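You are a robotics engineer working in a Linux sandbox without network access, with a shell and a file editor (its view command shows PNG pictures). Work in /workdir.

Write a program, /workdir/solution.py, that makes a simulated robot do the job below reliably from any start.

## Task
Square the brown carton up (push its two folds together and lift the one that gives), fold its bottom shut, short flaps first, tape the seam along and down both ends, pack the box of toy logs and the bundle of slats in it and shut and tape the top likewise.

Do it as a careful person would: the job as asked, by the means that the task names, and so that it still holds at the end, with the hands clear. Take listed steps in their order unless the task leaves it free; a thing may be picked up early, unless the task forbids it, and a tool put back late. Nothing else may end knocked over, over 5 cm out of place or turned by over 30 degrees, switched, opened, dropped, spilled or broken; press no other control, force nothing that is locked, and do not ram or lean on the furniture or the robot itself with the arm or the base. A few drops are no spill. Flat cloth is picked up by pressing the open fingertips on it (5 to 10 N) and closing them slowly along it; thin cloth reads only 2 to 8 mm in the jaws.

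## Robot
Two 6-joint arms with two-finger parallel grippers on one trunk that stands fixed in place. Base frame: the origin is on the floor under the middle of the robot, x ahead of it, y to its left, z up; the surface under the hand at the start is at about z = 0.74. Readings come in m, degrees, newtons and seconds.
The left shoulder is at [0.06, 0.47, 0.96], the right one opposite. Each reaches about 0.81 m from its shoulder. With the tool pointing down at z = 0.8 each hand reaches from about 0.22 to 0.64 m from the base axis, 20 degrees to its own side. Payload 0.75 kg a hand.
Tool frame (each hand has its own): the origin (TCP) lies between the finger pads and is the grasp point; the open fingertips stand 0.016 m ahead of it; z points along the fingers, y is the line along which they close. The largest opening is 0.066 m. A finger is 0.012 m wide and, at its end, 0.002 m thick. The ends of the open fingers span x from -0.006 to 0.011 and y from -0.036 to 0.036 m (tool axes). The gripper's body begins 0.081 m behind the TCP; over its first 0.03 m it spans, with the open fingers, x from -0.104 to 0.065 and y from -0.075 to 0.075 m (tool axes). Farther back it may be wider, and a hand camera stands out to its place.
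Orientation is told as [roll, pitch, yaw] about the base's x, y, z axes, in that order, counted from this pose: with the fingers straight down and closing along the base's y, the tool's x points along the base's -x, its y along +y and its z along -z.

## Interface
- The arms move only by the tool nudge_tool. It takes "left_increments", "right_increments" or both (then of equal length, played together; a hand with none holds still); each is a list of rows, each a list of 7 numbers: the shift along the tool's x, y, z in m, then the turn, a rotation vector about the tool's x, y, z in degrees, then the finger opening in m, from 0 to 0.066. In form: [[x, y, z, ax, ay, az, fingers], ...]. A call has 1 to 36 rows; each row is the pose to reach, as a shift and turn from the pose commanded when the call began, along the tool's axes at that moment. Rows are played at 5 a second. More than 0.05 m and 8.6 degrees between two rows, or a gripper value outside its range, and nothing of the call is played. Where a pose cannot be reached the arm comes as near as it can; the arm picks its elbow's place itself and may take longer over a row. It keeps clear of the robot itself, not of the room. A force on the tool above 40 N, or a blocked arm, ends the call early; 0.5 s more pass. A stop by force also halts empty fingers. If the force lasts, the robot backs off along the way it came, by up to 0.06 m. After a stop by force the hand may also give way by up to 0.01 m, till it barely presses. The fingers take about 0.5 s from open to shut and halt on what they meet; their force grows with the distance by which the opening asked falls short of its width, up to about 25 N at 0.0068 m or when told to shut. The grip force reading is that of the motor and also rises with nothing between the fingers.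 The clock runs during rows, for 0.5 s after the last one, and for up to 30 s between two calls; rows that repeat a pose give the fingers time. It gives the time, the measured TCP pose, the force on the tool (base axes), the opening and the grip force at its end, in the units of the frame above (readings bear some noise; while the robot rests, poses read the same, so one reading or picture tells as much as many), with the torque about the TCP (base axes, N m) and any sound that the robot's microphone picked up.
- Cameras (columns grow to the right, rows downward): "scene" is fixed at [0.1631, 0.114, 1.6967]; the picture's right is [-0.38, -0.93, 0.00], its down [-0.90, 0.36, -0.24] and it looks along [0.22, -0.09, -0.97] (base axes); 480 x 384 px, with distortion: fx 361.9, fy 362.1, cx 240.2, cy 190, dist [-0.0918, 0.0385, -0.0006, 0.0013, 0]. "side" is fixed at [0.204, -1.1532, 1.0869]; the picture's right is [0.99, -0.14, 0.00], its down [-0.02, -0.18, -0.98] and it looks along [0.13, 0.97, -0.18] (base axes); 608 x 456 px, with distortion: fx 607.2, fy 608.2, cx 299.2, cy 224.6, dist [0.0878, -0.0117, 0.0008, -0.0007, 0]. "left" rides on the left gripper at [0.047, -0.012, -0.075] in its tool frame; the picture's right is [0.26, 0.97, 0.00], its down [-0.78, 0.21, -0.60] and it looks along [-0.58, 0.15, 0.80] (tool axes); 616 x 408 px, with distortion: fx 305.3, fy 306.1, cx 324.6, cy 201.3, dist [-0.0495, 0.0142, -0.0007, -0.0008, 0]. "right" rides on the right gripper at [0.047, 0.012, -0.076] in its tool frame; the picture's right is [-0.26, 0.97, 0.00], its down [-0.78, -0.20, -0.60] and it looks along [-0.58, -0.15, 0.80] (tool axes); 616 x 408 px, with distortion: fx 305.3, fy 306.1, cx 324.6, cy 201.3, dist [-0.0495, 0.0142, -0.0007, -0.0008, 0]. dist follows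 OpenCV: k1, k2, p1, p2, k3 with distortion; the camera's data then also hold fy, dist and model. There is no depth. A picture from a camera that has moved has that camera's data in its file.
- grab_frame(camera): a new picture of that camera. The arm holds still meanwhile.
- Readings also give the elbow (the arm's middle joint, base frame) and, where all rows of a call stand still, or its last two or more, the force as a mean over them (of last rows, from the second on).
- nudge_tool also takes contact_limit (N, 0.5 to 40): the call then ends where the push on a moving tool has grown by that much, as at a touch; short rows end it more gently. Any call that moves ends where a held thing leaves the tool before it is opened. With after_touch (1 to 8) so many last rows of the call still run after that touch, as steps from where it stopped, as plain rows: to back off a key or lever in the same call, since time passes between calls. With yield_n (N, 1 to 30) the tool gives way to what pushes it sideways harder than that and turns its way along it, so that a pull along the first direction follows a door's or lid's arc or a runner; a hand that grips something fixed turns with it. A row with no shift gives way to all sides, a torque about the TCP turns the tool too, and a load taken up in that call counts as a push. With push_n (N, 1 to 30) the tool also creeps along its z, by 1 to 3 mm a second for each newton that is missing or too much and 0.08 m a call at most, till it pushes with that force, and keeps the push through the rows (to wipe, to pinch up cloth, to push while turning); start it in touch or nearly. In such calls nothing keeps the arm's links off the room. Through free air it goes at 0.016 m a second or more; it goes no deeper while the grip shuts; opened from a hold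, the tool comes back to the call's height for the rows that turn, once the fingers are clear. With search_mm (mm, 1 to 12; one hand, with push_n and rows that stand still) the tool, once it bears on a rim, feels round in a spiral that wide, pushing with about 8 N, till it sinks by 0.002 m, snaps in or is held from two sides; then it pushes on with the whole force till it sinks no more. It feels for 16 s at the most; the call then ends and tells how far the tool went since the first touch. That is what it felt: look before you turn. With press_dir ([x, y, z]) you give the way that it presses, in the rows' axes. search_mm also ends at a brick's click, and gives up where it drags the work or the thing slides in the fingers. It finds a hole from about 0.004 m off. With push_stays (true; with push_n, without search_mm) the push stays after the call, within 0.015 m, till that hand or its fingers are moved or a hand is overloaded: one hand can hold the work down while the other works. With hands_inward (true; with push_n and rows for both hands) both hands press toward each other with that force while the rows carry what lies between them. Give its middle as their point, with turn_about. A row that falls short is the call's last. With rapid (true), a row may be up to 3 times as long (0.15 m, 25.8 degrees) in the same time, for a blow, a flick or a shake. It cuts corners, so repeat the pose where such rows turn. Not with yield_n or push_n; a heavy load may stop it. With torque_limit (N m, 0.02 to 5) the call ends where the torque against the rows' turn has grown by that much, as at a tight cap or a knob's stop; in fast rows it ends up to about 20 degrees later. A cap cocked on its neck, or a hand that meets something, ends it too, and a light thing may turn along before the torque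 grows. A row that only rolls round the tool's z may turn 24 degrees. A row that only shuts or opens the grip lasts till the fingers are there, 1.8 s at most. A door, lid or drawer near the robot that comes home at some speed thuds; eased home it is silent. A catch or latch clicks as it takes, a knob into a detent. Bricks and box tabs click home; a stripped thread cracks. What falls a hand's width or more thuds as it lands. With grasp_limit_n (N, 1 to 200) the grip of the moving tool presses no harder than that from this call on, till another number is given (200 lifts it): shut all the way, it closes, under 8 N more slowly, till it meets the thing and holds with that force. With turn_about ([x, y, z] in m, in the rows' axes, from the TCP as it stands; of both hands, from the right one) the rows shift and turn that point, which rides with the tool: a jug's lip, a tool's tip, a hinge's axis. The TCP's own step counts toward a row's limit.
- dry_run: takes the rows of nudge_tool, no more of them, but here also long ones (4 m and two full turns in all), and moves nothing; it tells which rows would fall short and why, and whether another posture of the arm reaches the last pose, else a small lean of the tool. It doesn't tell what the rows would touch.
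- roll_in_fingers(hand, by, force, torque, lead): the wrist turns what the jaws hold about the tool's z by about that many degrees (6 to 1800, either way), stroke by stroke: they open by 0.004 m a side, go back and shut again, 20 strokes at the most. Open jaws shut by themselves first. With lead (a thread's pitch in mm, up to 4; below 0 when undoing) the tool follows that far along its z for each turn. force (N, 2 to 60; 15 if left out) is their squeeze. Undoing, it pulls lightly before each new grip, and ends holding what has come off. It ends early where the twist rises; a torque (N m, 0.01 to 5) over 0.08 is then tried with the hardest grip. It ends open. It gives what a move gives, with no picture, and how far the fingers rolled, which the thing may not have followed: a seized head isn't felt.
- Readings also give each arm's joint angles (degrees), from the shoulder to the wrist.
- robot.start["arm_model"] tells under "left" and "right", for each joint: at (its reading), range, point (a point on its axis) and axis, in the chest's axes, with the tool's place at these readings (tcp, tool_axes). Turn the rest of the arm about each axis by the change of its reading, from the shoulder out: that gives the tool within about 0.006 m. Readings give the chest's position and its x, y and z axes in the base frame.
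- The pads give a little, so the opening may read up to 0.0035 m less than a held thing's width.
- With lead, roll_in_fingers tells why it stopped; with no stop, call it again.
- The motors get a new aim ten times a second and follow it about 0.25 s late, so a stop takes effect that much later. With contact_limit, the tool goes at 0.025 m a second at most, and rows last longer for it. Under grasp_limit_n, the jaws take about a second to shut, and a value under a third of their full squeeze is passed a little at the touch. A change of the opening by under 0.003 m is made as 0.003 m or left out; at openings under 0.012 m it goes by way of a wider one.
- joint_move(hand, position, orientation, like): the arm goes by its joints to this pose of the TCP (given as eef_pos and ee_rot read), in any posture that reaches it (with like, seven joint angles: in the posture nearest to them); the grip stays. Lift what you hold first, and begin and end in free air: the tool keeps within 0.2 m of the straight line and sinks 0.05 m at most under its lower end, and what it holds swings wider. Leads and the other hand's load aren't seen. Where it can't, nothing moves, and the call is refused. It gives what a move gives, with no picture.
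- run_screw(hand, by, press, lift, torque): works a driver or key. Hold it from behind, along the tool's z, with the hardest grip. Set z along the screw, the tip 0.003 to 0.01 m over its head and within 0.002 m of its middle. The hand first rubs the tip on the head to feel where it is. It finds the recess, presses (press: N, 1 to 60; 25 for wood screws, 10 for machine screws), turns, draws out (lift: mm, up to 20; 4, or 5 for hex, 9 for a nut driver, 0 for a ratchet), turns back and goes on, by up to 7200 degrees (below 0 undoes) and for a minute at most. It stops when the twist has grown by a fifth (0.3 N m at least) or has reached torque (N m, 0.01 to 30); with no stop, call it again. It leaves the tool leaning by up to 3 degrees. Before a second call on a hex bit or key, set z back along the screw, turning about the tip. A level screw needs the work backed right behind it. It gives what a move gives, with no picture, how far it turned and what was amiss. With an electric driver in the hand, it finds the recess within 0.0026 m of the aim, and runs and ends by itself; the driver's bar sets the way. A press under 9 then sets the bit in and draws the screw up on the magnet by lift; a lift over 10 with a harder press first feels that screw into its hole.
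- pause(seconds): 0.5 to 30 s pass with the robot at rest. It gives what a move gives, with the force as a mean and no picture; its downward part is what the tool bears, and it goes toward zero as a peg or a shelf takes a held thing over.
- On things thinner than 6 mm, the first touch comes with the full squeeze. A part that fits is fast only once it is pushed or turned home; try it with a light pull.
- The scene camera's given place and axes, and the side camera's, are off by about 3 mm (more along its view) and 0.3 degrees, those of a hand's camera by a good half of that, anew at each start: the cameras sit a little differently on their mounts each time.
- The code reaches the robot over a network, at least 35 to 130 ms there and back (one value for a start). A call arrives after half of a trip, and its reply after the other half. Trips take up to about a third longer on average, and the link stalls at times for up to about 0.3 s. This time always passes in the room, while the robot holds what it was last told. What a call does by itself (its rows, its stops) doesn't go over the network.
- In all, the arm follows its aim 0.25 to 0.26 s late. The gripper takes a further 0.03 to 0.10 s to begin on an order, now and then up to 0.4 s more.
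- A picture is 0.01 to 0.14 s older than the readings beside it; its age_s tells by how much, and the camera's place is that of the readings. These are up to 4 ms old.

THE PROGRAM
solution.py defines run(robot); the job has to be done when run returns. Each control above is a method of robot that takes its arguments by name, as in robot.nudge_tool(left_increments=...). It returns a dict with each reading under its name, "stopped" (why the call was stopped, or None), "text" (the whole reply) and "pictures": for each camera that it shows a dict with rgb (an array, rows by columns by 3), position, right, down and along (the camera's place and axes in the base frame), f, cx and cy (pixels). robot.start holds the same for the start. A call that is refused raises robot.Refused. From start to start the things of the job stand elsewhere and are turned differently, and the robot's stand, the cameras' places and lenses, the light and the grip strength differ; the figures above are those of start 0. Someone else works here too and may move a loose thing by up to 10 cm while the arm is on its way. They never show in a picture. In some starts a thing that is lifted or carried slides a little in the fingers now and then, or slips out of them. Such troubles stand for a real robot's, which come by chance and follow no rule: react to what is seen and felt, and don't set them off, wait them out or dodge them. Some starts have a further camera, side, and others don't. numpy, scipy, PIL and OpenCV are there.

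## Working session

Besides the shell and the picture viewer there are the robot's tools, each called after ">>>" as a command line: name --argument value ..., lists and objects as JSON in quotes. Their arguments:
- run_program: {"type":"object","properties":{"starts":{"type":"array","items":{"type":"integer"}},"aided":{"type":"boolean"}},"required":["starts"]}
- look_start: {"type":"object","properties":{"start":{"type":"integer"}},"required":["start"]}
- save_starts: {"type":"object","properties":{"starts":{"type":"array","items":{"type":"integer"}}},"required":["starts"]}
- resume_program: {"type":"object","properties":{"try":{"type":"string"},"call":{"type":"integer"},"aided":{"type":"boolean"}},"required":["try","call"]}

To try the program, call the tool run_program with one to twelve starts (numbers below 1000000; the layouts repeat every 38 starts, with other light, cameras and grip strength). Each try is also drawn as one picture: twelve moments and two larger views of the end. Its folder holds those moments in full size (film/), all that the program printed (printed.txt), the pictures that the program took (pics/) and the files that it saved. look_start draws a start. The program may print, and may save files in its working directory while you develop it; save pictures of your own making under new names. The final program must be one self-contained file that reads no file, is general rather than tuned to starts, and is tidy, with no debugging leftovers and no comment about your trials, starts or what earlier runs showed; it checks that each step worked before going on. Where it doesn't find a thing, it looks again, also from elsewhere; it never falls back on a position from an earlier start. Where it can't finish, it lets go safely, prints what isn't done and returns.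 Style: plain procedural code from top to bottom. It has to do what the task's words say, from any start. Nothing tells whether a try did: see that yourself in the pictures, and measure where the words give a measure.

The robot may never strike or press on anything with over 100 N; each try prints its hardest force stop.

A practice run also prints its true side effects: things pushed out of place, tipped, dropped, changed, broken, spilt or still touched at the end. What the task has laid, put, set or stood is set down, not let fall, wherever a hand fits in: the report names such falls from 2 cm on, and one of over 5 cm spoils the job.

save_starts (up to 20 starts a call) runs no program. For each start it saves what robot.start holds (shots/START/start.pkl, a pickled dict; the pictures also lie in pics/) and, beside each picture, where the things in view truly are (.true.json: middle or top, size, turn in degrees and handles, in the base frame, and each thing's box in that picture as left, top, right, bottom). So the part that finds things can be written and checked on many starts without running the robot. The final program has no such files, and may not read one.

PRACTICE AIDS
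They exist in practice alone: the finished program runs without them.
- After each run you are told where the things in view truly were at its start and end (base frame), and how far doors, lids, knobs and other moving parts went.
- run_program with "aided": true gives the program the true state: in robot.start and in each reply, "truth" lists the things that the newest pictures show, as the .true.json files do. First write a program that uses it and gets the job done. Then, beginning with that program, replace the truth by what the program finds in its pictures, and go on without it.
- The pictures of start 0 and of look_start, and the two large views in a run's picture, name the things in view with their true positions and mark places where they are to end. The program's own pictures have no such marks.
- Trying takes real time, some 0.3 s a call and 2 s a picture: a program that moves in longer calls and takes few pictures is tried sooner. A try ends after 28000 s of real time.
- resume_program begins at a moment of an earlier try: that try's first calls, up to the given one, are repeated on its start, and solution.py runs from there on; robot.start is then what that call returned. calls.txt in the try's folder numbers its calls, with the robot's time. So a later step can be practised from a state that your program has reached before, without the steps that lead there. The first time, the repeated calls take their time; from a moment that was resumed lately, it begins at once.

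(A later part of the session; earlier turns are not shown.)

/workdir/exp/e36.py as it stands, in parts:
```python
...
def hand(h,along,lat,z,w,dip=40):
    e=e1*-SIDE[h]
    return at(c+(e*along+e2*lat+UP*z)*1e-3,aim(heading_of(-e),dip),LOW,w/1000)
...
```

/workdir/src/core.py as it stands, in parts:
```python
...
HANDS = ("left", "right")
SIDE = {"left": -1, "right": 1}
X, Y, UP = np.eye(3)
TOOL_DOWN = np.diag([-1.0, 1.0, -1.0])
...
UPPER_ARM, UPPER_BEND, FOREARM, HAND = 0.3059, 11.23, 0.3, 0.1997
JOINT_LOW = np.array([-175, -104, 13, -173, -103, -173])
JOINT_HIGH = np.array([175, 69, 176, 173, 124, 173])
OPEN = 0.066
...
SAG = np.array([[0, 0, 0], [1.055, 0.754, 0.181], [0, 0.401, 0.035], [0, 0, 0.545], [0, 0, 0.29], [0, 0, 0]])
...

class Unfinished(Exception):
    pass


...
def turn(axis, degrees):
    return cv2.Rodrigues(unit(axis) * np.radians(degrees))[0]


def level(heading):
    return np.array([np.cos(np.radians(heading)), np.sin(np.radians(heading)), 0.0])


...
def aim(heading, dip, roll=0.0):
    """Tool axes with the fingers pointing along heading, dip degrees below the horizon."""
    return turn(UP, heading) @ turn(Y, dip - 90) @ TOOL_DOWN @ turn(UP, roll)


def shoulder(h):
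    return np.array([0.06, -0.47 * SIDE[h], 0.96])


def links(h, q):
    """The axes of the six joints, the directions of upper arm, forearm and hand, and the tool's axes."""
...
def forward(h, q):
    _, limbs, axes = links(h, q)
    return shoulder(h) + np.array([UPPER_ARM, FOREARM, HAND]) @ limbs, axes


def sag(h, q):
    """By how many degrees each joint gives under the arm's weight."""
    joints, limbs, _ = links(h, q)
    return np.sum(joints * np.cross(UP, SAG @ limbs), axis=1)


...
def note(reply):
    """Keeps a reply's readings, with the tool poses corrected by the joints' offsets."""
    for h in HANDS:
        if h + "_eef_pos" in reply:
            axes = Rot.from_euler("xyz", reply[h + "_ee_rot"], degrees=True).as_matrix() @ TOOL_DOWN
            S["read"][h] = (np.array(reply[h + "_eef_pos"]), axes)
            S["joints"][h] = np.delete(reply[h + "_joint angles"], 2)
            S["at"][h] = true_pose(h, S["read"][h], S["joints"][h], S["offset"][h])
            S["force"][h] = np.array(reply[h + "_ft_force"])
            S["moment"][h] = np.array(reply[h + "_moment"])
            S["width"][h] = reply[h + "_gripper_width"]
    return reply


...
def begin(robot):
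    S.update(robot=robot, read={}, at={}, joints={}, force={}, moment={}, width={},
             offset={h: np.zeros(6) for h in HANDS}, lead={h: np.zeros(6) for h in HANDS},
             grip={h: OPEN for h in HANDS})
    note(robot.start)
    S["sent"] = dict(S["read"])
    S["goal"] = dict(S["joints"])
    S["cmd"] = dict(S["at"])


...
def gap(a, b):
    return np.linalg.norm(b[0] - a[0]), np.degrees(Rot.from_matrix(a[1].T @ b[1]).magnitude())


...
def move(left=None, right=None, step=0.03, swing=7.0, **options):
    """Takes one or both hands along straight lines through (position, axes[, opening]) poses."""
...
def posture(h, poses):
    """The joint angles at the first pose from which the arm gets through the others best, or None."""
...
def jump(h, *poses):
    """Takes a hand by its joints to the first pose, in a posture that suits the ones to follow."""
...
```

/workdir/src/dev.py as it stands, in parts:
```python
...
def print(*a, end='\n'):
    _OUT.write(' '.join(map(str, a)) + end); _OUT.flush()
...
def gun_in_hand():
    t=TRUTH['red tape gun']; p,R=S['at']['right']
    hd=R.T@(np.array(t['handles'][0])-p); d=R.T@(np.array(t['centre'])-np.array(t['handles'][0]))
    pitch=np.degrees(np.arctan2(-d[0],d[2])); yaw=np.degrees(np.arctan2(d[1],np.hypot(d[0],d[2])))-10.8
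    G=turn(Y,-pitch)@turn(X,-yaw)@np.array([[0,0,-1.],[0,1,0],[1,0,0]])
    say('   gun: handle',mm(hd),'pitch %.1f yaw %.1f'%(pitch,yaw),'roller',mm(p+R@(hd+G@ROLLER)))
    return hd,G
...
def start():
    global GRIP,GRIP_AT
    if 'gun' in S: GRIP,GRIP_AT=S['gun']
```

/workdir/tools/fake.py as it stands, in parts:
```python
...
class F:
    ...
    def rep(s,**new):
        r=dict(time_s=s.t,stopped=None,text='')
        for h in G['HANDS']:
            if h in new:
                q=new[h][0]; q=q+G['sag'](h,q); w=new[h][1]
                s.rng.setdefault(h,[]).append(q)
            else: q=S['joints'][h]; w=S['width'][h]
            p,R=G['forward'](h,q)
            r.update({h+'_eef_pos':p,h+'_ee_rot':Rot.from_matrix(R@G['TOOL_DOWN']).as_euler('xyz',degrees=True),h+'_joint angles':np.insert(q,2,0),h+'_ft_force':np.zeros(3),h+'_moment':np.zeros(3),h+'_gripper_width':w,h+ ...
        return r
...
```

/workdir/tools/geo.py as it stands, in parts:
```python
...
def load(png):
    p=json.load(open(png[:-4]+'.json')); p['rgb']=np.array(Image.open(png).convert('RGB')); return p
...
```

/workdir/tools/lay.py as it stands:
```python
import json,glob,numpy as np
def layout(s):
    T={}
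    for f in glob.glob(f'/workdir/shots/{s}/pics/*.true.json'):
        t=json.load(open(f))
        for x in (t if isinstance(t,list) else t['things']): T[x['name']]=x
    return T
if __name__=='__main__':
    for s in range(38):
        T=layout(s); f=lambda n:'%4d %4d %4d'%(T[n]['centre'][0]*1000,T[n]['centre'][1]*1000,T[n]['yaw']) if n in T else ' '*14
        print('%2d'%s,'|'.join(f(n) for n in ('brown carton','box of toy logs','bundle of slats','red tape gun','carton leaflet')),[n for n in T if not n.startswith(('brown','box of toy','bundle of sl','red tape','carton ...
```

View /workdir/v/a.png

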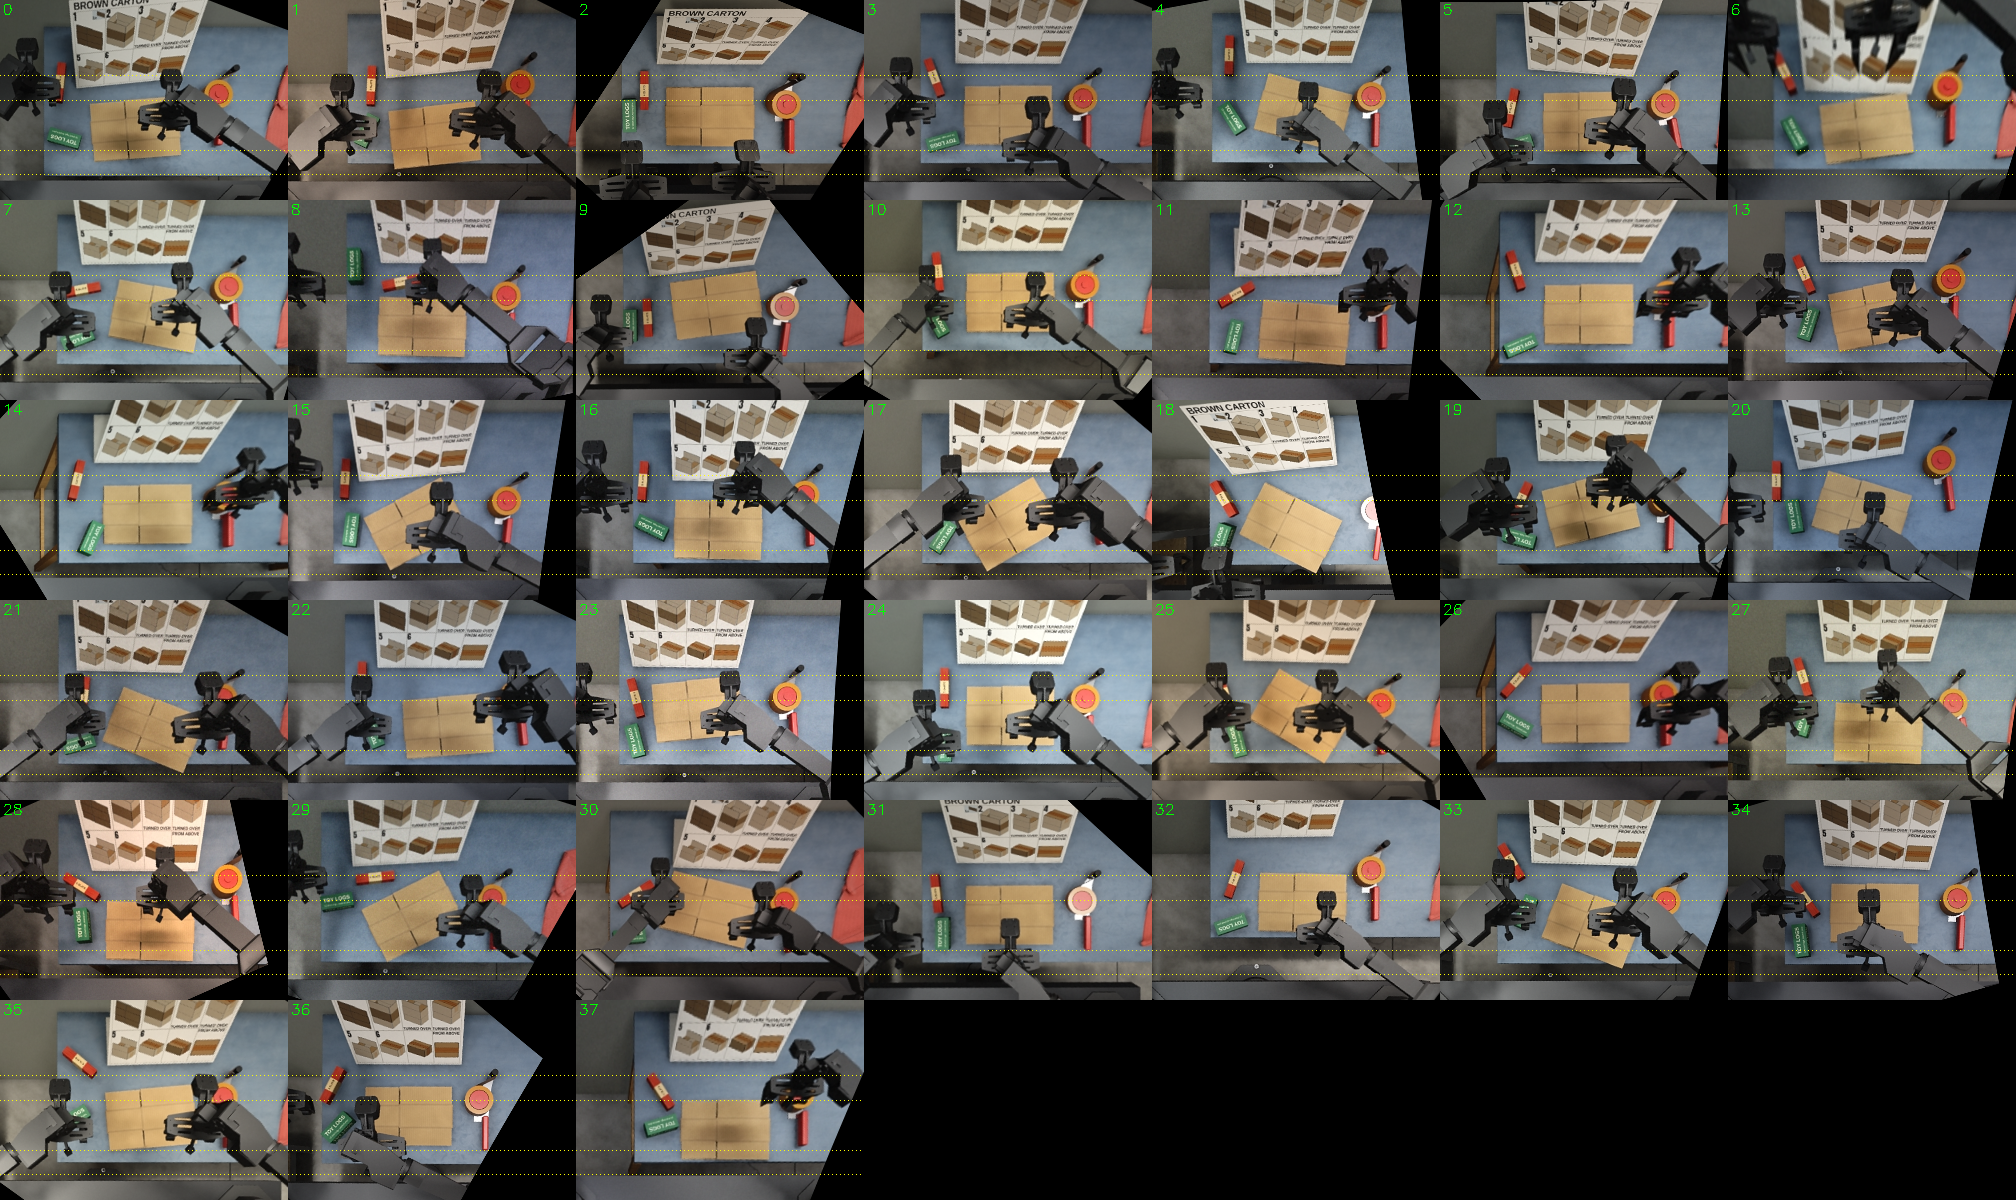

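```bash
cd /workdir; cat > tools/load.py <<'E'
import pickle,glob,numpy as np
exec(open('src/core.py').read())
np.set_printoptions(precision=2,suppress=True,linewidth=200)
rows=[]
for d in sorted(glob.glob('runs/0[1-4]*_start2')):
    try: L=pickle.load(open(d+'/log.pkl','rb'))
    except Exception: continue
    gun=None
    for i,e in enumerate(L):
        if e['name']!='nudge_tool' or 'right_increments' not in e['kw'] or 'S' not in e: continue
        s=e['S']; w=s['width']['right']
        if not 0.015<w<0.03 or s['grip']['right']>0.001 or e['reply']['stopped']: continue
        q=s['goal']['right']; p,R=forward('right',q)
        if p[2]<0.85: continue
        T=[t for x in L[i:i+2] for t in x['reply'].get('truth',[]) if t['name']=='red tape gun']
        if not T or 'lead' not in s: continue
        com=np.array(T[0]['centre']); 
        J,limbs,_=links('right',q); o=shoulder('right'); el=o+UPPER_ARM*limbs[0]; wr=el+FOREARM*limbs[1]
        tau=np.array([j@np.cross(com-b,-UP) for j,b in zip(J,(o,o,el,wr,wr,wr))])
        err=s['joints']['right']+s['offset']['right']-q
        print(d[5:8],e['n'],'com',(com*1000).round(),'tau',tau[1:],'err',err[1:],'lead',np.sign(s['lead']['right'][1:]).astype(int))
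        rows.append((tau,err,s['lead']['right']))
E
python3 tools/load.py | cut -c1-175 | awk 'NR%1==0' | tail -48
```

```text
021 76 com [ 441. -197.  948.] tau [ 0.45  0.38 -0.11  0.07 -0.  ] err [-0.02 -0.06 -0.   -0.07  0.3 ] lead [ 1 -1 -1  1  1]
034 121 com [ 462. -376.  861.] tau [ 0.41  0.35  0.02  0.03 -0.01] err [ 0.85  0.13  0.88  0.16 -1.34] lead [-1 -1  1  1 -1]
034 123 com [ 492. -360. 1080.] tau [ 0.45  0.47 -0.01  0.17 -0.01] err [ 0.75  0.47  0.43  0.06 -0.9 ] lead [ 1 -1  1  1 -1]
034 124 com [ 432. -338. 1046.] tau [ 0.39  0.42 -0.05  0.12 -0.03] err [ 0.75 -0.13 -0.27  0.46 -0.2 ] lead [ 1 -1  1  1 -1]
034 126 com [ 494. -306. 1049.] tau [0.46 0.45 0.05 0.14 0.02] err [ 0.16  0.36  0.63  0.12 -0.06] lead [ 1 -1 -1 -1 -1]
034 128 com [ 482. -277. 1001.] tau [0.46 0.43 0.06 0.1  0.02] err [0.24 0.22 0.81 0.15 0.07] lead [ 1  1 -1 -1  1]
034 129 com [ 484. -277. 1003.] tau [0.46 0.43 0.06 0.1  0.02] err [ 0.44  0.44  0.57 -0.21  0.49] lead [-1 -1 -1 -1  1]
034 130 com [ 485. -278. 1004.] tau [0.46 0.43 0.07 0.1  0.02] err [ 0.67  0.45  0.63 -0.16 -0.11] lead [-1 -1  1  1 -1]
034 131 com [ 485. -278. 1006.] tau [0.46 0.44 0.07 0.1  0.02] err [ 0.78  0.23  0.79  0.12 -0.49] lead [-1 -1 -1 -1  1]
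035 134 com [ 477. -264. 1007.] tau [0.46 0.43 0.07 0.09 0.02] err [ 0.37  0.12 -0.2   0.25  0.63] lead [ 1 -1 -1  1  1]
035 136 com [ 475. -257. 1007.] tau [0.46 0.42 0.09 0.08 0.03] err [ 0.51  0.15 -0.24  0.36 -1.12] lead [ 1 -1 -1  1  1]
035 138 com [ 474. -256. 1023.] tau [0.46 0.43 0.09 0.09 0.02] err [ 0.91  0.49 -0.8   0.33 -0.56] lead [-1 -1  1  1 -1]
035 140 com [ 472. -251. 1054.] tau [0.46 0.43 0.09 0.1  0.02] err [ 0.54  0.11  0.09  0.36 -0.69] lead [ 1 -1 -1  1  1]
035 142 com [ 466. -233. 1059.] tau [0.45 0.42 0.12 0.07 0.03] err [ 0.26  0.03 -0.88  0.41 -1.28] lead [ 1 -1 -1  1  1]
035 144 com [ 452. -200. 1065.] tau [0.46 0.41 0.13 0.06 0.03] err [-0.13 -0.45 -0.07  0.11 -1.25] lead [ 1 -1 -1  1  1]
035 146 com [ 441. -173. 1065.] tau [0.46 0.4  0.14 0.05 0.03] err [-0.39  0.15 -0.88 -0.21 -0.79] lead [ 1 -1 -1  1  1]
036 149 com [ 462. -230. 1044.] tau [0.47 0.45 0.01 0.16 0.  ] err [-0.82 -0.05 -0.95 -0.65  2.18] lead [-1  1  1 -1 -1]
036 151 com [ 446. -192. 1042.] tau [ 0.48  0.45  0.02  0.15 -0.  ] err [-0.74 -0.19  0.22 -0.48  1.14] lead [ 1 -1 -1  1  1]
036 155 com [ 427. -146. 1041.] tau [0.49 0.44 0.04 0.12 0.  ] err [-0.55 -0.32  0.96 -0.61  0.41] lead [ 1 -1 -1  1  1]
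036 157 com [ 400.  -86. 1044.] tau [0.51 0.43 0.08 0.09 0.  ] err [-0.54  0.01 -0.33 -0.57  2.25] lead [ 1 -1 -1  1  1]
036 159 com [ 368.  -12. 1058.] tau [0.53 0.35 0.16 0.03 0.02] err [-0.62  0.18 -0.46 -0.45  2.  ] lead [ 1 -1 -1  1 -1]
036 161 com [ 363.   22. 1049.] tau [0.54 0.28 0.2  0.02 0.05] err [-0.75  1.43 -0.44  0.34  1.01] lead [ 1 -1 -1  1 -1]
036 163 com [ 364.   26. 1046.] tau [0.54 0.27 0.21 0.02 0.05] err [-1.   -1.47 -1.41  1.58  0.4 ] lead [ 1 -1 -1  1 -1]
036 165 com [ 363.   26. 1042.] tau [ 0.54  0.28  0.21 -0.01  0.05] err [-3.47 -0.52 -1.8   0.34  1.29] lead [-1  1 -1 -1  1]
036 167 com [ 370.   -6. 1030.] tau [0.53 0.34 0.17 0.   0.03] err [-1.88 -0.27 -1.55 -0.49 -0.94] lead [-1  1  1 -1  1]
036 169 com [366. -12. 985.] tau [0.53 0.36 0.14 0.02 0.02] err [ 0.46  0.36  0.25 -0.26  0.56] lead [-1  1  1 -1  1]
036 171 com [ 363.   -2. 1084.] tau [0.54 0.37 0.14 0.06 0.02] err [0.5  0.52 0.16 0.01 0.35] lead [ 1 -1  1  1 -1]
036 173 com [ 430. -309. 1120.] tau [0.38 0.42 0.13 0.09 0.03] err [0.64 0.07 0.44 0.13 0.52] lead [-1  1  1 -1 -1]
037 176 com [ 416. -407. 1089.] tau [ 0.36  0.4  -0.04  0.11 -0.02] err [ 0.21  0.17 -0.6   0.    0.05] lead [ 1 -1  1  1  1]
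037 180 com [ 465. -376.  915.] tau [ 0.41  0.4   0.03  0.13 -0.01] err [ 0.28  0.22  0.66  0.19 -0.75] lead [ 1  1 -1 -1  1]
038 134 com [ 486. -287.  974.] tau [0.46 0.43 0.03 0.14 0.01] err [ 0.3   0.3  -0.87  0.09  1.3 ] lead [ 1  1  1 -1 -1]
038 136 com [ 483. -281.  970.] tau [0.46 0.43 0.03 0.14 0.02] err [ 0.42  0.4  -0.1   0.17 -1.28] lead [ 1  1  1 -1  1]
038 138 com [ 483. -279.  996.] tau [0.46 0.44 0.03 0.15 0.02] err [ 0.95  0.38 -1.54  0.43  0.49] lead [-1 -1  1  1 -1]
038 140 com [ 481. -273.  999.] tau [0.46 0.44 0.04 0.14 0.02] err [ 0.59  0.45 -0.21  0.1  -2.02] lead [ 1 -1 -1  1  1]
038 142 com [ 481. -270. 1029.] tau [0.46 0.45 0.04 0.15 0.02] err [ 0.9   0.35 -0.56  0.47 -1.92] lead [-1 -1  1  1 -1]
038 144 com [ 485. -274. 1040.] tau [0.47 0.45 0.03 0.16 0.02] err [ 0.86  0.16 -1.12  0.13 -1.27] lead [-1  1  1 -1 -1]
038 146 com [ 482. -270. 1033.] tau [0.47 0.45 0.03 0.16 0.03] err [ 0.43  0.19 -1.53  0.18 -3.14] lead [ 1  1  1 -1 -1]
039 194 com [ 463. -374.  850.] tau [ 0.41  0.35  0.02  0.03 -0.01] err [ 0.87  0.26 -0.6   0.    0.41] lead [-1 -1  1  1 -1]
039 196 com [ 463. -372. 1048.] tau [ 0.41  0.47  0.03  0.16 -0.01] err [ 0.64  0.4  -0.25  0.44  0.24] lead [-1 -1  1  1 -1]
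040 200 com [ 530. -416.  867.] tau [ 0.43  0.2  -0.16 -0.13 -0.04] err [ 0.13  0.16 -0.87 -0.09 -0.48] lead [ 1 -1  1  1 -1]
040 202 com [ 522. -398.  863.] tau [ 0.42  0.21 -0.15 -0.13 -0.03] err [ 0.47 -0.13 -0.78 -0.41 -1.13] lead [-1  1  1 -1 -1]
040 204 com [ 522. -397.  897.] tau [ 0.42  0.23 -0.17 -0.12 -0.03] err [ 0.5   0.16 -0.54 -0.66 -1.88] lead [-1 -1 -1  1  1]
040 206 com [ 518. -388.  897.] tau [ 0.42  0.23 -0.16 -0.12 -0.03] err [ 0.48 -0.04 -0.93 -0.56 -1.23] lead [-1  1  1 -1 -1]
040 208 com [ 518. -384.  944.] tau [ 0.42  0.27 -0.17 -0.08 -0.03] err [ 0.77  0.08 -0.56 -0.55 -1.64] lead [-1 -1 -1 -1  1]
040 210 com [ 497. -337. 1004.] tau [ 0.45  0.39 -0.1   0.06 -0.  ] err [ 0.7   0.34 -0.81 -0.26 -2.29] lead [-1  1 -1 -1  1]
040 212 com [ 472. -274. 1026.] tau [ 0.46  0.42 -0.    0.12  0.01] err [ 0.68  0.26 -1.44 -0.04 -1.96] lead [-1 -1 -1  1  1]
041 200 com [ 513. -373.  951.] tau [ 0.45  0.36 -0.11  0.03 -0.01] err [ 0.47  0.16 -0.26 -0.04 -0.08] lead [ 1  1  1 -1 -1]
041 201 com [ 503. -352.  996.] tau [ 0.45  0.38 -0.1   0.05 -0.01] err [ 0.68  0.56 -0.36 -0.08 -1.41] lead [-1 -1 -1  1  1]
```

```bash
cd /workdir; cp src/core.py src/core_old.py; python3 - <<'E'
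s=open('src/core.py').read()
s=s.replace('''S = {}
''','''LOAD_SAG = np.array([0, 1.15, 0.5, 3.5, 2.3, 3.0])
S = {}
''',1)
s=s.replace('''    """By how many degrees each joint gives under the arm's weight."""
    joints, limbs, _ = links(h, q)
    return np.sum(joints * np.cross(UP, SAG @ limbs), axis=1)
''','''    """By how many degrees each joint gives under the weight of the arm and of what the hand carries."""
    joints, limbs, axes = links(h, q)
    levers = SAG @ limbs
    if S["load"][h] is not None:
        from_wrist = HAND * limbs[2] + axes @ S["load"][h]
        from_elbow = from_wrist + FOREARM * limbs[1]
        from_shoulder = from_elbow + UPPER_ARM * limbs[0]
        levers += LOAD_SAG[:, None] * np.array([from_shoulder] * 2 + [from_elbow] + [from_wrist] * 3)
    return np.sum(joints * np.cross(UP, levers), axis=1)
''')
s=s.replace('''             grip={h: OPEN for h in HANDS})''','''             grip={h: OPEN for h in HANDS}, load={h: None for h in HANDS})''')
s+='''

def at(point, axes, part, *opening):
    """The tool pose that brings a part of the hand, given in the tool's axes, to a point."""
    return (point - axes @ part, axes, *opening)


def where(h, part):
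    return S["at"][h][0] + S["at"][h][1] @ part


def shifted(pose, by):
    return (pose[0] + by, *pose[1:])


def both(path, **options):
    """Moves both hands along the path that a function gives for each."""
    return move(**{h: path(h) for h in HANDS}, **options)
'''
open('src/core.py','w').write(s)
E
cat > src/job.py <<'E'


TABLE = 0.74
TIP_FRONT, TIP_END, TIP_BACK = (np.array([x, 0, 0.016]) for x in (-0.001, 0.0045, 0.008))
ROLLER = np.array([0.2325, -0.0345, 0])
GUN_MIDDLE = np.array([0.094, 0.018, 0])
GUN_GRIP = (np.array([0.036, 0, -0.011]), aim(0, 55, 180))
GUN_UPRIGHT = np.array([[0, 0, 1.0], [0, 1, 0], [-1, 0, 0]])
WORK_HEADING = 123


def spot(box, along, across=0, height=0):
    """A point given in mm to the left of, behind and above the reference point of a carton (point, heading)."""
    return box[0] + (level(box[1]) * along + level(box[1] - 90) * across + UP * height) / 1000


def inward(h, box):
    return box[1] + 90 - 90 * SIDE[h]


def from_end(h, box, along, across, height, opening=66, dip=40, part=TIP_BACK):
    """A hand that comes from its own end of the carton, its fingertips that many mm from the middle."""
    return at(spot(box, -SIDE[h] * along, across, height), aim(inward(h, box), dip), part, opening / 1000)


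def raised(box, z):
    return np.array([box[0][0], box[0][1], z]), box[1]


def folding_pose(h, flat, wall, push, shift):
    """Where a hand holds its fold of the flat carton when the short walls have risen to the given angle."""
    sin, cos = np.sin(np.radians(wall)), np.cos(np.radians(wall))
    slide = np.interp(wall, [20, 75], [0, shift])
    if h == "left":
        dip = np.interp(wall, [10, 60, 90], [72, 64, 42])
        return from_end(h, flat, 105 + 4 * sin - slide - push / 2, 0, 12 * np.cos(np.radians(dip)), 55, dip, TIP_FRONT)
    radius = np.interp(wall, [20, 60, 90], [140, 135, 125])
    return from_end(h, flat, 105 + 4 * sin + slide - push / 2 + radius * cos, 0, 4 + radius * sin, 55,
                    np.interp(wall, [20, 90], [75, 55]), TIP_FRONT)


def shearing_pose(tube, wall, radius):
    sin, cos = np.sin(np.radians(wall)), np.cos(np.radians(wall))
    return from_end("right", tube, 105 + radius * cos + 8 * sin, 0, 4 + radius * sin - 8 * cos, 55,
                    np.interp(wall, [90, 130], [58, 75]), TIP_FRONT)


def square_up(flat):
    """Pushes the two folds together, lifts the right one and bends the creases over until they stay square."""
    shift = next((s for s in (100, 80, 60, 40, 20) if posture("left", [folding_pose("left", flat, 90, 20, s)]) is not None), 0)
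    ready = {h: folding_pose(h, flat, 2, -30, shift) for h in HANDS}
    for h in HANDS:
        jump(h, shifted(ready[h], UP * 0.15), ready[h])
    both(lambda h: shifted(ready[h], UP * 0.02))
    both(lambda h: ready[h], step=0.005)
    for steps in ([(2, 0), (2, 20), (2, 30), (6, 30), (12, 30), (20, 25)], [(30, 15), (45, 8), (60, 4), (75, 0), (90, 0)]):
        both(lambda h: [folding_pose(h, flat, wall, push, shift) for wall, push in steps], step=0.005)
        watch("square")
    slid = (where("left", TIP_FRONT) - flat[0]) @ level(flat[1]) * 1000 - 109
    tube = (spot(flat, slid), flat[1])
    move(left=from_end("left", tube, 190, 0, 170, 66, 45), step=0.02)
    move(right=[shearing_pose(tube, wall, 131) for wall in (95, 105, 115, 125, 135, 138)], step=0.005)
    watch("over")
    move(right=[shearing_pose(tube, *w) for w in ((130, 134), (110, 134), (100, 138), (90, 141), (80, 145))], step=0.006)
    move(right=from_end("right", tube, 190, 0, 190, 66, 50), step=0.02)
    return tube


def clamp_pose(h, box, spin, dip, gap):
    """A hand with both fingertips on its end wall, spun about the carton's long axis."""
    axes = turn(level(box[1]), spin) @ aim(inward(h, box), dip)
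    return at(spot(box, -SIDE[h] * (109 + gap + 5.5 * abs(np.sin(np.radians(dip))))), axes, TIP_END, OPEN)


def carrying_path(h, start, goal, spins, dips, lift):
    """From the grip at the start up, round and down to the grip at the goal."""
    path = [clamp_pose(h, start, spins[0], dips[0], -12)]
    for t in np.linspace(0, 1, 13):
        box = (start[0] + (goal[0] - start[0]) * t, start[1] + (goal[1] - start[1]) * t)
        path.append(clamp_pose(h, raised(box, lift), np.interp(t, [0, 1], spins), np.interp(t, [0, 1], dips), -12))
    return path + [clamp_pose(h, goal, spins[1], dips[1], -12)]


def carry(start, goal, spins, dips, lift):
    """Clamps the carton between its end walls, turns it about its long axis and sets it down."""
    ready = {h: clamp_pose(h, start, spins[0], dips[0], 25) for h in HANDS}
    path = {h: carrying_path(h, start, goal, spins, dips, lift) for h in HANDS}
    for h in HANDS:
        jump(h, shifted(ready[h], UP * 0.12), ready[h], *path[h])
    both(lambda h: ready[h], step=0.02)
    both(lambda h: path[h][0], step=0.005)
    watch("clamped")
    both(lambda h: path[h][1:8], step=0.012, swing=5)
    watch("half")
    both(lambda h: path[h][8:-1], step=0.012, swing=5)
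    watch("turned")
    both(lambda h: path[h][-1], step=0.006)
    both(lambda h: clamp_pose(h, goal, spins[1], dips[1], 25), step=0.008)
    both(lambda h: shifted(clamp_pose(h, goal, spins[1], dips[1], 35), UP * 0.14), step=0.02)


def stand_up(tube, place):
    carry(raised(tube, TABLE + 0.094), (spot(place, 0, 20, 114), place[1]), (-45, 45), (38, 18), TABLE + 0.18)


def turn_over(box, place):
    carry(raised(box, TABLE + 0.084), raised(place, TABLE + 0.076), TURN_SPINS, TURN_DIPS, TABLE + 0.15)

TURN_SPINS, TURN_DIPS = (0, 180), (25, -40)

def rolled_pose(h, lid, finger, along, across, height, roll, opening):
    """Rolled towards the near flap, with the inner (-1) or outer (1) fingertip that many mm before the seam."""
    axes = aim(inward(h, lid), 40)
    near = np.sign(axes[:, 1] @ level(lid[1] + 90))
    part = np.array([0.008 if finger < 0 else 0.002, near * finger * opening / 2000, 0.016])
    return at(spot(lid, -SIDE[h] * along, -across, height), axes @ turn(UP, near * roll), part, opening / 1000)


def fold_flaps(lid):
    """Folds in the short flaps, then the near and the far long one; the left hand ends up holding them shut."""
    def rolled(*rows):
        return lambda h: [rolled_pose(h, lid, *row) for row in rows]
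    over = rolled(*[(-1, 89, 32, -24, *w) for w in ((15, 66), (30, 66), (45, 66), (62, 66), (70, 64), (78, 60), (84, 56), (90, 50))])
    for h in HANDS:
        jump(h, from_end(h, lid, 170, -65, 110), rolled_pose(h, lid, -1, 150, 32, 50, 0, 66), *over(h))
    both(rolled((-1, 140, 36, 50, 0, 66)), step=0.02)
    both(rolled((-1, 107, 38, 50, 0, 66), (-1, 87, 38, 42, 0, 66), (-1, 77, 34, 24, 0, 66), (-1, 79, 32, 5, 0, 66),
                (-1, 89, 32, -24, 0, 66)), step=0.006)
    watch("short")
    both(over, step=0.003, swing=3)
    watch("near")
    both(rolled((1, 56, 26, 18, 90, 40), (1, 56, 26, 18, 75, 40), (1, 56, 26, 18, 60, 42), (1, 56, 28, 12, 45, 46),
                (1, 56, 28, 12, 30, 52), (1, 56, 28, 12, 15, 58), (1, 45, 32, 2, 5, 60), (1, 25, 34, -8, 0, 60)), step=0.004, swing=4)
    watch("held")
    lifted = from_end("right", lid, 15, -36, 25, 0, 55)
    move(right=[from_end("right", lid, 30, -4, 25, 60), lifted, lifted], step=0.012)
    pin = from_end("right", lid, 15, -36, -18, 0, 55)
    move(right=pin, step=0.006)
    across, bias = level(lid[1] - 90), {h: np.zeros(3) for h in HANDS}

    def steer(**goals):
        move(**{h: shifted(goal, bias[h]) for h, goal in goals.items()}, step=0.005)
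        for h, goal in goals.items():
            bias[h] += 0.8 * across * (across @ (goal[0] - S["at"][h][0]))
    steer(right=pin)
    move(left=[from_end("left", lid, *w) for w in ((40, -4, 30), (50, -4, 70), (50, 0, 100), (40, 80, 100), (20, 80, 55))], step=0.014)
    watch("behind")
    for angle, radius, along in ((-15, 60, 20), (0, 60, 20), (8, 60, 20), (16, 60, 20), (25, 60, 20), (35, 59, 20),
                                 (47, 57, 25), (60, 52, 35), (75, 45, 45)):
        sin, cos = np.sin(np.radians(angle)), np.cos(np.radians(angle))
        steer(left=from_end("left", lid, along, 39 - radius * sin + 2 * cos, radius * cos - 8 * max(sin, 0)), right=pin)
    for h in HANDS:
        bias[h] *= 0.3
    steer(left=from_end("left", lid, 55, 0, -24), right=pin)
    move(right=[from_end("right", lid, 25, -36, 30, 0, 55), from_end("right", lid, 170, -30, 130, 66, 55)], step=0.016)
    watch("shut")


def gun_pose(lid, along, height, lean, across=0):
    """The tool pose for the gun's roller at that place over the seam, its handle leaning ahead by lean degrees."""
    grip, axes = S["gun"]
    gun = turn(UP, lid[1] + 90) @ turn(X, lean) @ GUN_UPRIGHT
    return spot(lid, along, across, height) + gun @ (grip - ROLLER), gun @ axes


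def handle_pose(gun, grip):
    return gun[0] + turn(UP, gun[1]) @ grip[0], turn(UP, gun[1]) @ grip[1]


def take_gun(gun):
    hold = handle_pose(gun, GUN_GRIP)
    move(right=(np.array([0.40, -0.42, 1.02]), None, OPEN))
    jump("right", shifted(hold, UP * 0.2), hold)
    move(right=[shifted(hold, UP * 0.08), hold], step=0.014)
    move(right=[(*hold, 0.0)] * 4)
    S["gun"] = GUN_GRIP
    S["load"]["right"] = GUN_GRIP[1].T @ (GUN_MIDDLE - GUN_GRIP[0])
    move(right=shifted(hold, UP * 0.10), step=0.012)
    move(right=shifted(hold, UP * 0.30), step=0.025)


def lay_gun_down(gun):
    hold = handle_pose(gun, S["gun"])
    jump("right", shifted(hold, UP * 0.25), hold)
    move(right=[shifted(hold, UP * 0.05)], step=0.02)
    move(right=shifted(hold, UP * 0.002), step=0.005)
    S["load"]["right"] = None
    move(right=[(*hold, OPEN)] * 3 + [shifted(hold, UP * 0.2)], step=0.02)


def side_hold(lid, height):
    return at(spot(lid, 20, 56, height), aim(lid[1] + 125, 42), TIP_BACK, 0.0)


def tape_seam(lid):
    """Rolls tape up the right end, along the seam and down the left end, and cuts it there."""
    def roll(*rows, **options):
        move(right=[gun_pose(lid, *row) for row in rows], **{"step": 0.005, "swing": 3, **options})
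        watch("roll", lid)
    jump("right", *[gun_pose(lid, *w) for w in ((-175, 60, -25), (-145, -50, -48), (-110, 10, -25), (100, 0, -10), (125, -50, 55))])
    S["gun"] = gun_in_hand()
    roll((-160, 10, -40), (-145, -50, -48), step=0.015, swing=4)
    S["gun"] = gun_in_hand()
    roll((-108, -50, -48))
    roll((-108, -15, -48))
    roll((-108, 5, -45), (-108, 17, -35))
    roll((-102, 4, -20), (-85, -2, -10))
    roll((-5, -2, -10))
    move(left=[from_end("left", lid, 60, 0, 30), from_end("left", lid, 80, 30, 40, 0), side_hold(lid, 40)], step=0.012, swing=5)
    move(left=side_hold(lid, -20), step=0.006)
    roll((90, -2, -10))
    roll((106, 2, 3), (120, 0, 12))
    roll((126, -6, 20), (126, -8, 54))
    roll((109, -10, 54))
    roll((109, -52, 54))
    roll((109, -52, 35))
    roll((111, -52, 22))
    roll((135, -45, 22), (140, 50, 15), step=0.01)
    move(right=[gun_pose(lid, 60, 80, 0), gun_pose(lid, -170, 90, -20)], step=0.025)
    move(left=[side_hold(lid, 40), from_end("left", lid, 170, 0, 120, 66, 50)], step=0.02)


def splay_flaps(lid):
    """Bends the two long flaps outwards, so that a hand fits between them."""
    def pose(h, angle, radius=56):
        sin, cos = np.sin(np.radians(angle)), np.cos(np.radians(angle))
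        return from_end(h, lid, 0, SIDE[h] * (72 + radius * sin - 5 * cos), radius * cos + 4 * sin, 0, 56, TIP_END)
    for h in HANDS:
        jump(h, from_end(h, lid, 150, SIDE[h] * 50, 150, 0, 56), pose(h, -20, 110), pose(h, 60))
    both(lambda h: [from_end(h, lid, 0, SIDE[h] * 50, z, 0, 56, TIP_END) for z in (110, 54)], step=0.015)
    both(lambda h: [pose(h, angle) for angle in (0, 15, 30, 45, 60)], step=0.005)
    watch("splay")
    both(lambda h: [pose(h, angle) for angle in (45, 30, 15, 0)], step=0.01)
    both(lambda h: [from_end(h, lid, along, SIDE[h] * 60, z, 0, 56, TIP_END) for along, z in ((0, 110), (190, 160))], step=0.02)


def pack(name, box, floor):
    """Takes one of the goods from the table and sets it down in the middle of the carton."""
    (point, heading), height = find_goods(name), GOODS[name][2]
    top = np.array([point[0], point[1], TABLE + height])
    put = at(spot(raised(box, floor + height), 0, 0, -17), aim(inward("left", box), 78), TIP_END)
    holds = [at(top - UP * 0.017, aim(heading + flip, 78), TIP_END) for flip in (0, 180)]
    holds = [hold for hold in holds if posture("left", [shifted(hold, UP * 0.15), hold]) is not None]
    hold = min(holds, key=lambda hold: gap(hold, put)[1])
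    move(left=(S["cmd"]["left"][0], None, OPEN))
    jump("left", shifted(hold, UP * 0.16), hold, shifted(hold, UP * 0.2), shifted(put, UP * 0.2), put)
    move(left=shifted(hold, UP * 0.04), step=0.02)
    move(left=hold, step=0.008)
    move(left=[(*hold, 0.0)] * 4)
    move(left=[shifted(hold, UP * 0.2), shifted(put, UP * 0.2), shifted(put, UP * 0.09)], step=0.022)
    watch("over box")
    move(left=shifted(put, -UP * 0.003), step=0.008)
    watch("in box")
    move(left=[(*put, min(GOODS[name][1] + 0.016, OPEN))] * 3 + [shifted(put, UP * 0.2)], step=0.015)
    watch("packed")


GOODS = {"box of toy logs": (0.125, 0.052, 0.042), "bundle of slats": (0.15, 0.032, 0.03)}


def close_side(box, top):
    lid = raised(box, top)
    fold_flaps(lid)
    gun = find_gun()
    take_gun(gun)
    tape_seam(raised(find_carton("shut", box), top + 0.002))
    lay_gun_down(gun)
E
```

```text
(no output)
```

```bash
cd /workdir; cat > tools/plan.py <<'E'
"""offline reach and clearance check of the job's phases"""
import sys,pickle,numpy as np
sys.path.insert(0,'/workdir/tools')
from lay import layout
from scipy.spatial.transform import Rotation as Rot
np.set_printoptions(precision=3,suppress=True,linewidth=200)
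G={}
exec(open('/workdir/src/core.py').read()+open('/workdir/src/job.py').read(),G); S=G['S']; globals().update({k:v for k,v in G.items() if k[0]!='_'})
st=pickle.load(open('/workdir/shots/2/start.pkl','rb'))
BODY=np.array([[x,y,z] for x in(-.03,.03) for y in(-.075,0,.075) for z in(-.081,-.14)]+[[x,y,z] for x in(-.104,) for y in(-.021,.021) for z in(-.081,-.12)]+[[.065,y,z] for y in(-.025,.025) for z in(-.075,-.11)]+[[x,y,-.2] for x in(-.035,.035) for y in(-.035,.035)])
class F:
    Refused=Exception; start=st
    def __init__(s): s.reset()
    def reset(s): s.t=0; s.q={h:[] for h in HANDS}; s.msg=[]; s.n=0
    def rep(s,**new):
        r=dict(time_s=s.t,stopped=None,text='')
        for h in HANDS:
            q,w=new.get(h,(S['joints'][h],S['width'][h]))
            p,R=forward(h,q)
            r.update({h+'_eef_pos':p,h+'_ee_rot':Rot.from_matrix(R@TOOL_DOWN).as_euler('xyz',degrees=True),h+'_joint angles':np.insert(q,2,0),h+'_ft_force':np.zeros(3),h+'_moment':np.zeros(3),h+'_gripper_width':w,h+'_grasp_force':0})
        return r
    def joint_move(s,hand,position,orientation,like):
        q=np.delete(like,2); d=q-S['goal'][hand]; s.t+=2; s.n+=1
        if np.abs(d).max()>100: s.msg.append(f'jump {hand[0]} {d.round().astype(int)}')
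        return s.rep(**{hand:(q,S['width'][hand])})
    def pause(s,seconds): s.t+=seconds; return s.rep()
f=F()
def play(rows,**o):
    new={}
    for h,r in rows.items():
        q0=S['goal'][h]; big=0
        for row in r: f.q[h].append(row[0]); big=max(big,np.abs(row[0]-q0).max()); q0=row[0]
        if big>22: f.msg.append(f'fast {h[0]} {big:.0f}')
        S['goal'][h],S['lead'][h],S['sent'][h],S['grip'][h]=r[-1]; S['cmd'][h]=forward(h,S['goal'][h]); new[h]=(r[-1][0],r[-1][3])
    f.t+=0.2*len(r)+0.65*(len(r)//36+1); f.n+=len(r)//36+1
    return note(f.rep(**new))
G['play']=play; G['watch']=lambda *a:None
def pivoted(a=-13.5):
    g,R=GUN_GRIP; return g,turn(Y,a)@R
G['gun_in_hand']=pivoted
def phase(name,fn,*a,obst=None,quiet=False):
    f.reset(); err=''
    try: out=fn(*a)
    except G['Unfinished'] as e: err=' FAIL '+str(e); out=None
    o=f'{name:9s} t{f.t:3.0f}'
    res={}
    for h in HANDS:
        if not f.q[h]: continue
        q=np.array(f.q[h]); P=[forward(h,x) for x in q]
        span=max(np.linalg.norm(p-HAND*R[:,2]-shoulder(h)) for p,R in P)
        pts=np.concatenate([p+BODY@R.T for p,R in P])
        m=np.minimum(q-JOINT_LOW,JOINT_HIGH-q).min(0)
        o+=f' | {h[0]} span{span*1000:.0f} room{m[[1,3,4,5]].round().astype(int)} q5min{np.abs(q[:,4]).min():.0f} z{pts[:,2].min()*1000:.0f}'
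        deck=pts[pts[:,0]<0.185]
        if len(deck): o+=f' deck{(deck[:,2].min()-0.83)*1000:.0f}'
        for n,fn2 in (obst or {}).items():
            d=fn2(pts).min()
            if d<0.02: o+=f' {n}{d*1000:.0f}'
    if not quiet or err: print(o,*f.msg,err)
    return out
def boxdist(c,yaw,size):
    R=turn(UP,yaw); return lambda p:(np.abs((p-c)@R)-np.array(size)/2).max(1)
def obstacles(T,xl=None):
    o={}
    for n,k in (('box of toy logs','LOGS'),('bundle of slats','SLATS')):
        if n in T: o[k]=boxdist(np.array(T[n]['centre']),T[n]['yaw'],T[n]['size'])
    if 'red tape gun' in T:
        t=T['red tape gun']; c=np.array(t['handles'][0])+turn(UP,t['yaw'])@[0.128,0.025,0]
        o['ROLL']=lambda p:np.maximum(np.linalg.norm((p-c)[:,:2],axis=1)-0.053,p[:,2]-0.798)
    if xl: o['LEAF']=lambda p:np.where((p[:,2]<1.01)&(p[:,1]>-0.36)&(p[:,1]<0.2),(xl+0.6*(p[:,2]-0.74)-p[:,0])*0.86,1)
    return o
def restart():
    begin(f)
if __name__=='__main__':
    cx,cy,yaw=map(float,sys.argv[1:4]); xl=float(sys.argv[4]); T=layout(2); ob=obstacles(T,xl)
    restart(); t=T['brown carton']; flat=(np.array([*t['centre'][:2],0.74]),t['yaw']+180)
    gun=(np.array(T['red tape gun']['handles'][0]),0); place=(np.array([cx,cy,0.74]),yaw)
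    tube=phase('square',square_up,flat,obst=ob)
    phase('stand',stand_up,tube,place,obst=ob)
    for top in (0.902,0.83):
        lid=raised(place,top)
        phase('flaps',fold_flaps,lid,obst=ob); phase('take',take_gun,gun); phase('tape',tape_seam,lid,obst=ob); phase('lay',lay_gun_down,gun)
        if top>0.9:
            phase('turn',turn_over,place,place,obst=ob); phase('splay',splay_flaps,raised(place,0.83),obst=ob)
            G['find_goods']=lambda n:(np.array(T[n]['centre']),T[n]['yaw'])
            phase('logs',pack,'box of toy logs',place,0.748); phase('slats',pack,'bundle of slats',place,0.79)
E
python3 tools/plan.py 0.36 -0.12 123 0.53; python3 tools/plan.py 0.405 -0.12 123 0.62
```

```text
square    t 33 | l span515 room[18 98 67 62] q5min35 z761 | r span483 room[ 36 128  59  68] q5min38 z820 jump r [ -34  -17   47   16  -35 -132] 
stand     t  2 jump l [  12   -7   16 -112  -66   88]  FAIL the right hand can't reach [ 0.428 -0.257  0.963] and go on from there
flaps     t 53 | l span501 room[ 36 103  97  18] q5min9 z893 deck63 | r span509 room[ 41 121  25  42] q5min64 z893 
take      t 13 | r span496 room[46 25 23 21] q5min12 z765 fast r 22 
tape      t 39 | l span576 room[ 18 123  55  88] q5min10 z901 | r span519 room[ 45 104  53 117] q5min42 z929 deck305 jump r [-24  22 -23  71   4 108] fast l 26  FAIL the right hand can't reach [0.239 0.086 1.051] None
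lay       t 11 | r span263 room[39 19 77 57] q5min19 z734 jump r [ -50  -38   64   -6  -41 -167] 
turn      t 27 | l span401 room[31 39 36 14] q5min8 z795 deck-11 | r span504 room[18 94 17 36] q5min75 z795 ROLL-3 jump r [-16  52 -61 121  78 -25] 
splay     t 17 | l span580 room[ 15 156  68 144] q5min43 z903 deck98 | r span573 room[ 19 137  21  68] q5min71 z903 jump l [   5    5  -23 -147   55  -29] jump r [   8    3  -20  -12    2 -165] 
logs      t  1 | l span430 room[ 64 156  81 144] q5min43 z1032 deck202  FAIL the left hand can't reach [0.447 0.238 0.942] and go on from there
slats     t  1 | l span430 room[ 64 156  81 144] q5min43 z1032 deck202  FAIL the left hand can't reach [0.543 0.18  0.93 ] and go on from there
flaps     t 31 | l span475 room[28 61 85 74] q5min7 z821 deck-9 | r span453 room[ 33 118  35  33] q5min56 z821 jump l [   2    3   14  134  -62 -134]  FAIL the left hand can't reach [ 0.377 -0.049  0.946] [  59.066   25.836   89.698  173.698  -14.569 -172.571]
take      t 15 | r span463 room[45 25 23 21] q5min12 z765 fast r 22 
tape      t 39 | l span564 room[12 60 62 65] q5min2 z829 | r span482 room[ 37  99  58 105] q5min28 z857 deck233 fast l 84  FAIL the right hand can't reach [0.227 0.104 0.968] None
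lay       t 11 | r span263 room[39 19 77 57] q5min19 z734 jump r [ -50  -39   51   -2  -31 -177] 
square    t 33 | l span515 room[18 98 67 62] q5min35 z761 | r span483 room[ 36 128  59  68] q5min38 z820 jump r [ -34  -17   47   16  -35 -132] 
stand     t  2 jump l [  12   -7   16 -112  -66   88]  FAIL the right hand can't reach [ 0.428 -0.257  0.963] and go on from there
flaps     t 53 | l span524 room[ 33 115  94  44] q5min9 z893 deck131 | r span547 room[ 34 123  20  44] q5min69 z893 
take      t 14 | r span531 room[46 25 21 21] q5min12 z765 fast r 22 
tape      t 22 | r span509 room[ 37 106  51 122] q5min44 z929 jump r [-24  30 -34  70   5 110]  FAIL the left hand can't reach [ 0.444 -0.067  0.959] None
lay       t 11 | r span263 room[39 19 77 57] q5min19 z734 jump r [  -9  -24   42  -53  -16 -124] 
turn      t 27 | l span420 room[30 16 39  5] q5min3 z795 deck30 | r span548 room[10 94 13 42] q5min80 z795 ROLL-3 jump r [-17  61 -76 122  82 -20] fast l 33 fast l 39 
splay     t 14 | l span594 room[ 11 163  63 154] q5min44 z903 deck147 | r span604 room[  3 138  22  73] q5min78 z903 jump l [   6    5  -22 -167   53  -10] jump r [   7    7  -27  -12    6 -165]  FAIL the right hand can't reach [ 0.551 -0.235  1.001] None
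logs      t  1 | l span584 room[ 16 166  72 160] q5min52 z928  FAIL the left hand can't reach [0.447 0.238 0.942] and go on from there
slats     t  1 | l span584 room[ 16 166  72 160] q5min52 z928  FAIL the left hand can't reach [0.543 0.18  0.93 ] and go on from there
flaps     t 31 | l span495 room[25 27 90 30] q5min3 z821 deck59 | r span495 room[ 27 121  31  37] q5min61 z821 jump l [   5  -43   70  134  -66 -130]  FAIL the left hand can't reach [ 0.386 -0.066  0.946] [  59.253   29.288   83.826  174.085  -16.993 -172.892]
take      t 15 | r span463 room[40 25 23 21] q5min12 z765 fast r 22 
tape      t 22 | r span485 room[ 30 102  57 112] q5min30 z857  FAIL the left hand can't reach [ 0.383 -0.031  0.886] [  57.258   29.626   96.434  177.122   -3.945 -176.963]
lay       t 11 | r span263 room[39 19 77 57] q5min19 z734 jump r [  -9  -27   32  -56   -3 -119] 
```

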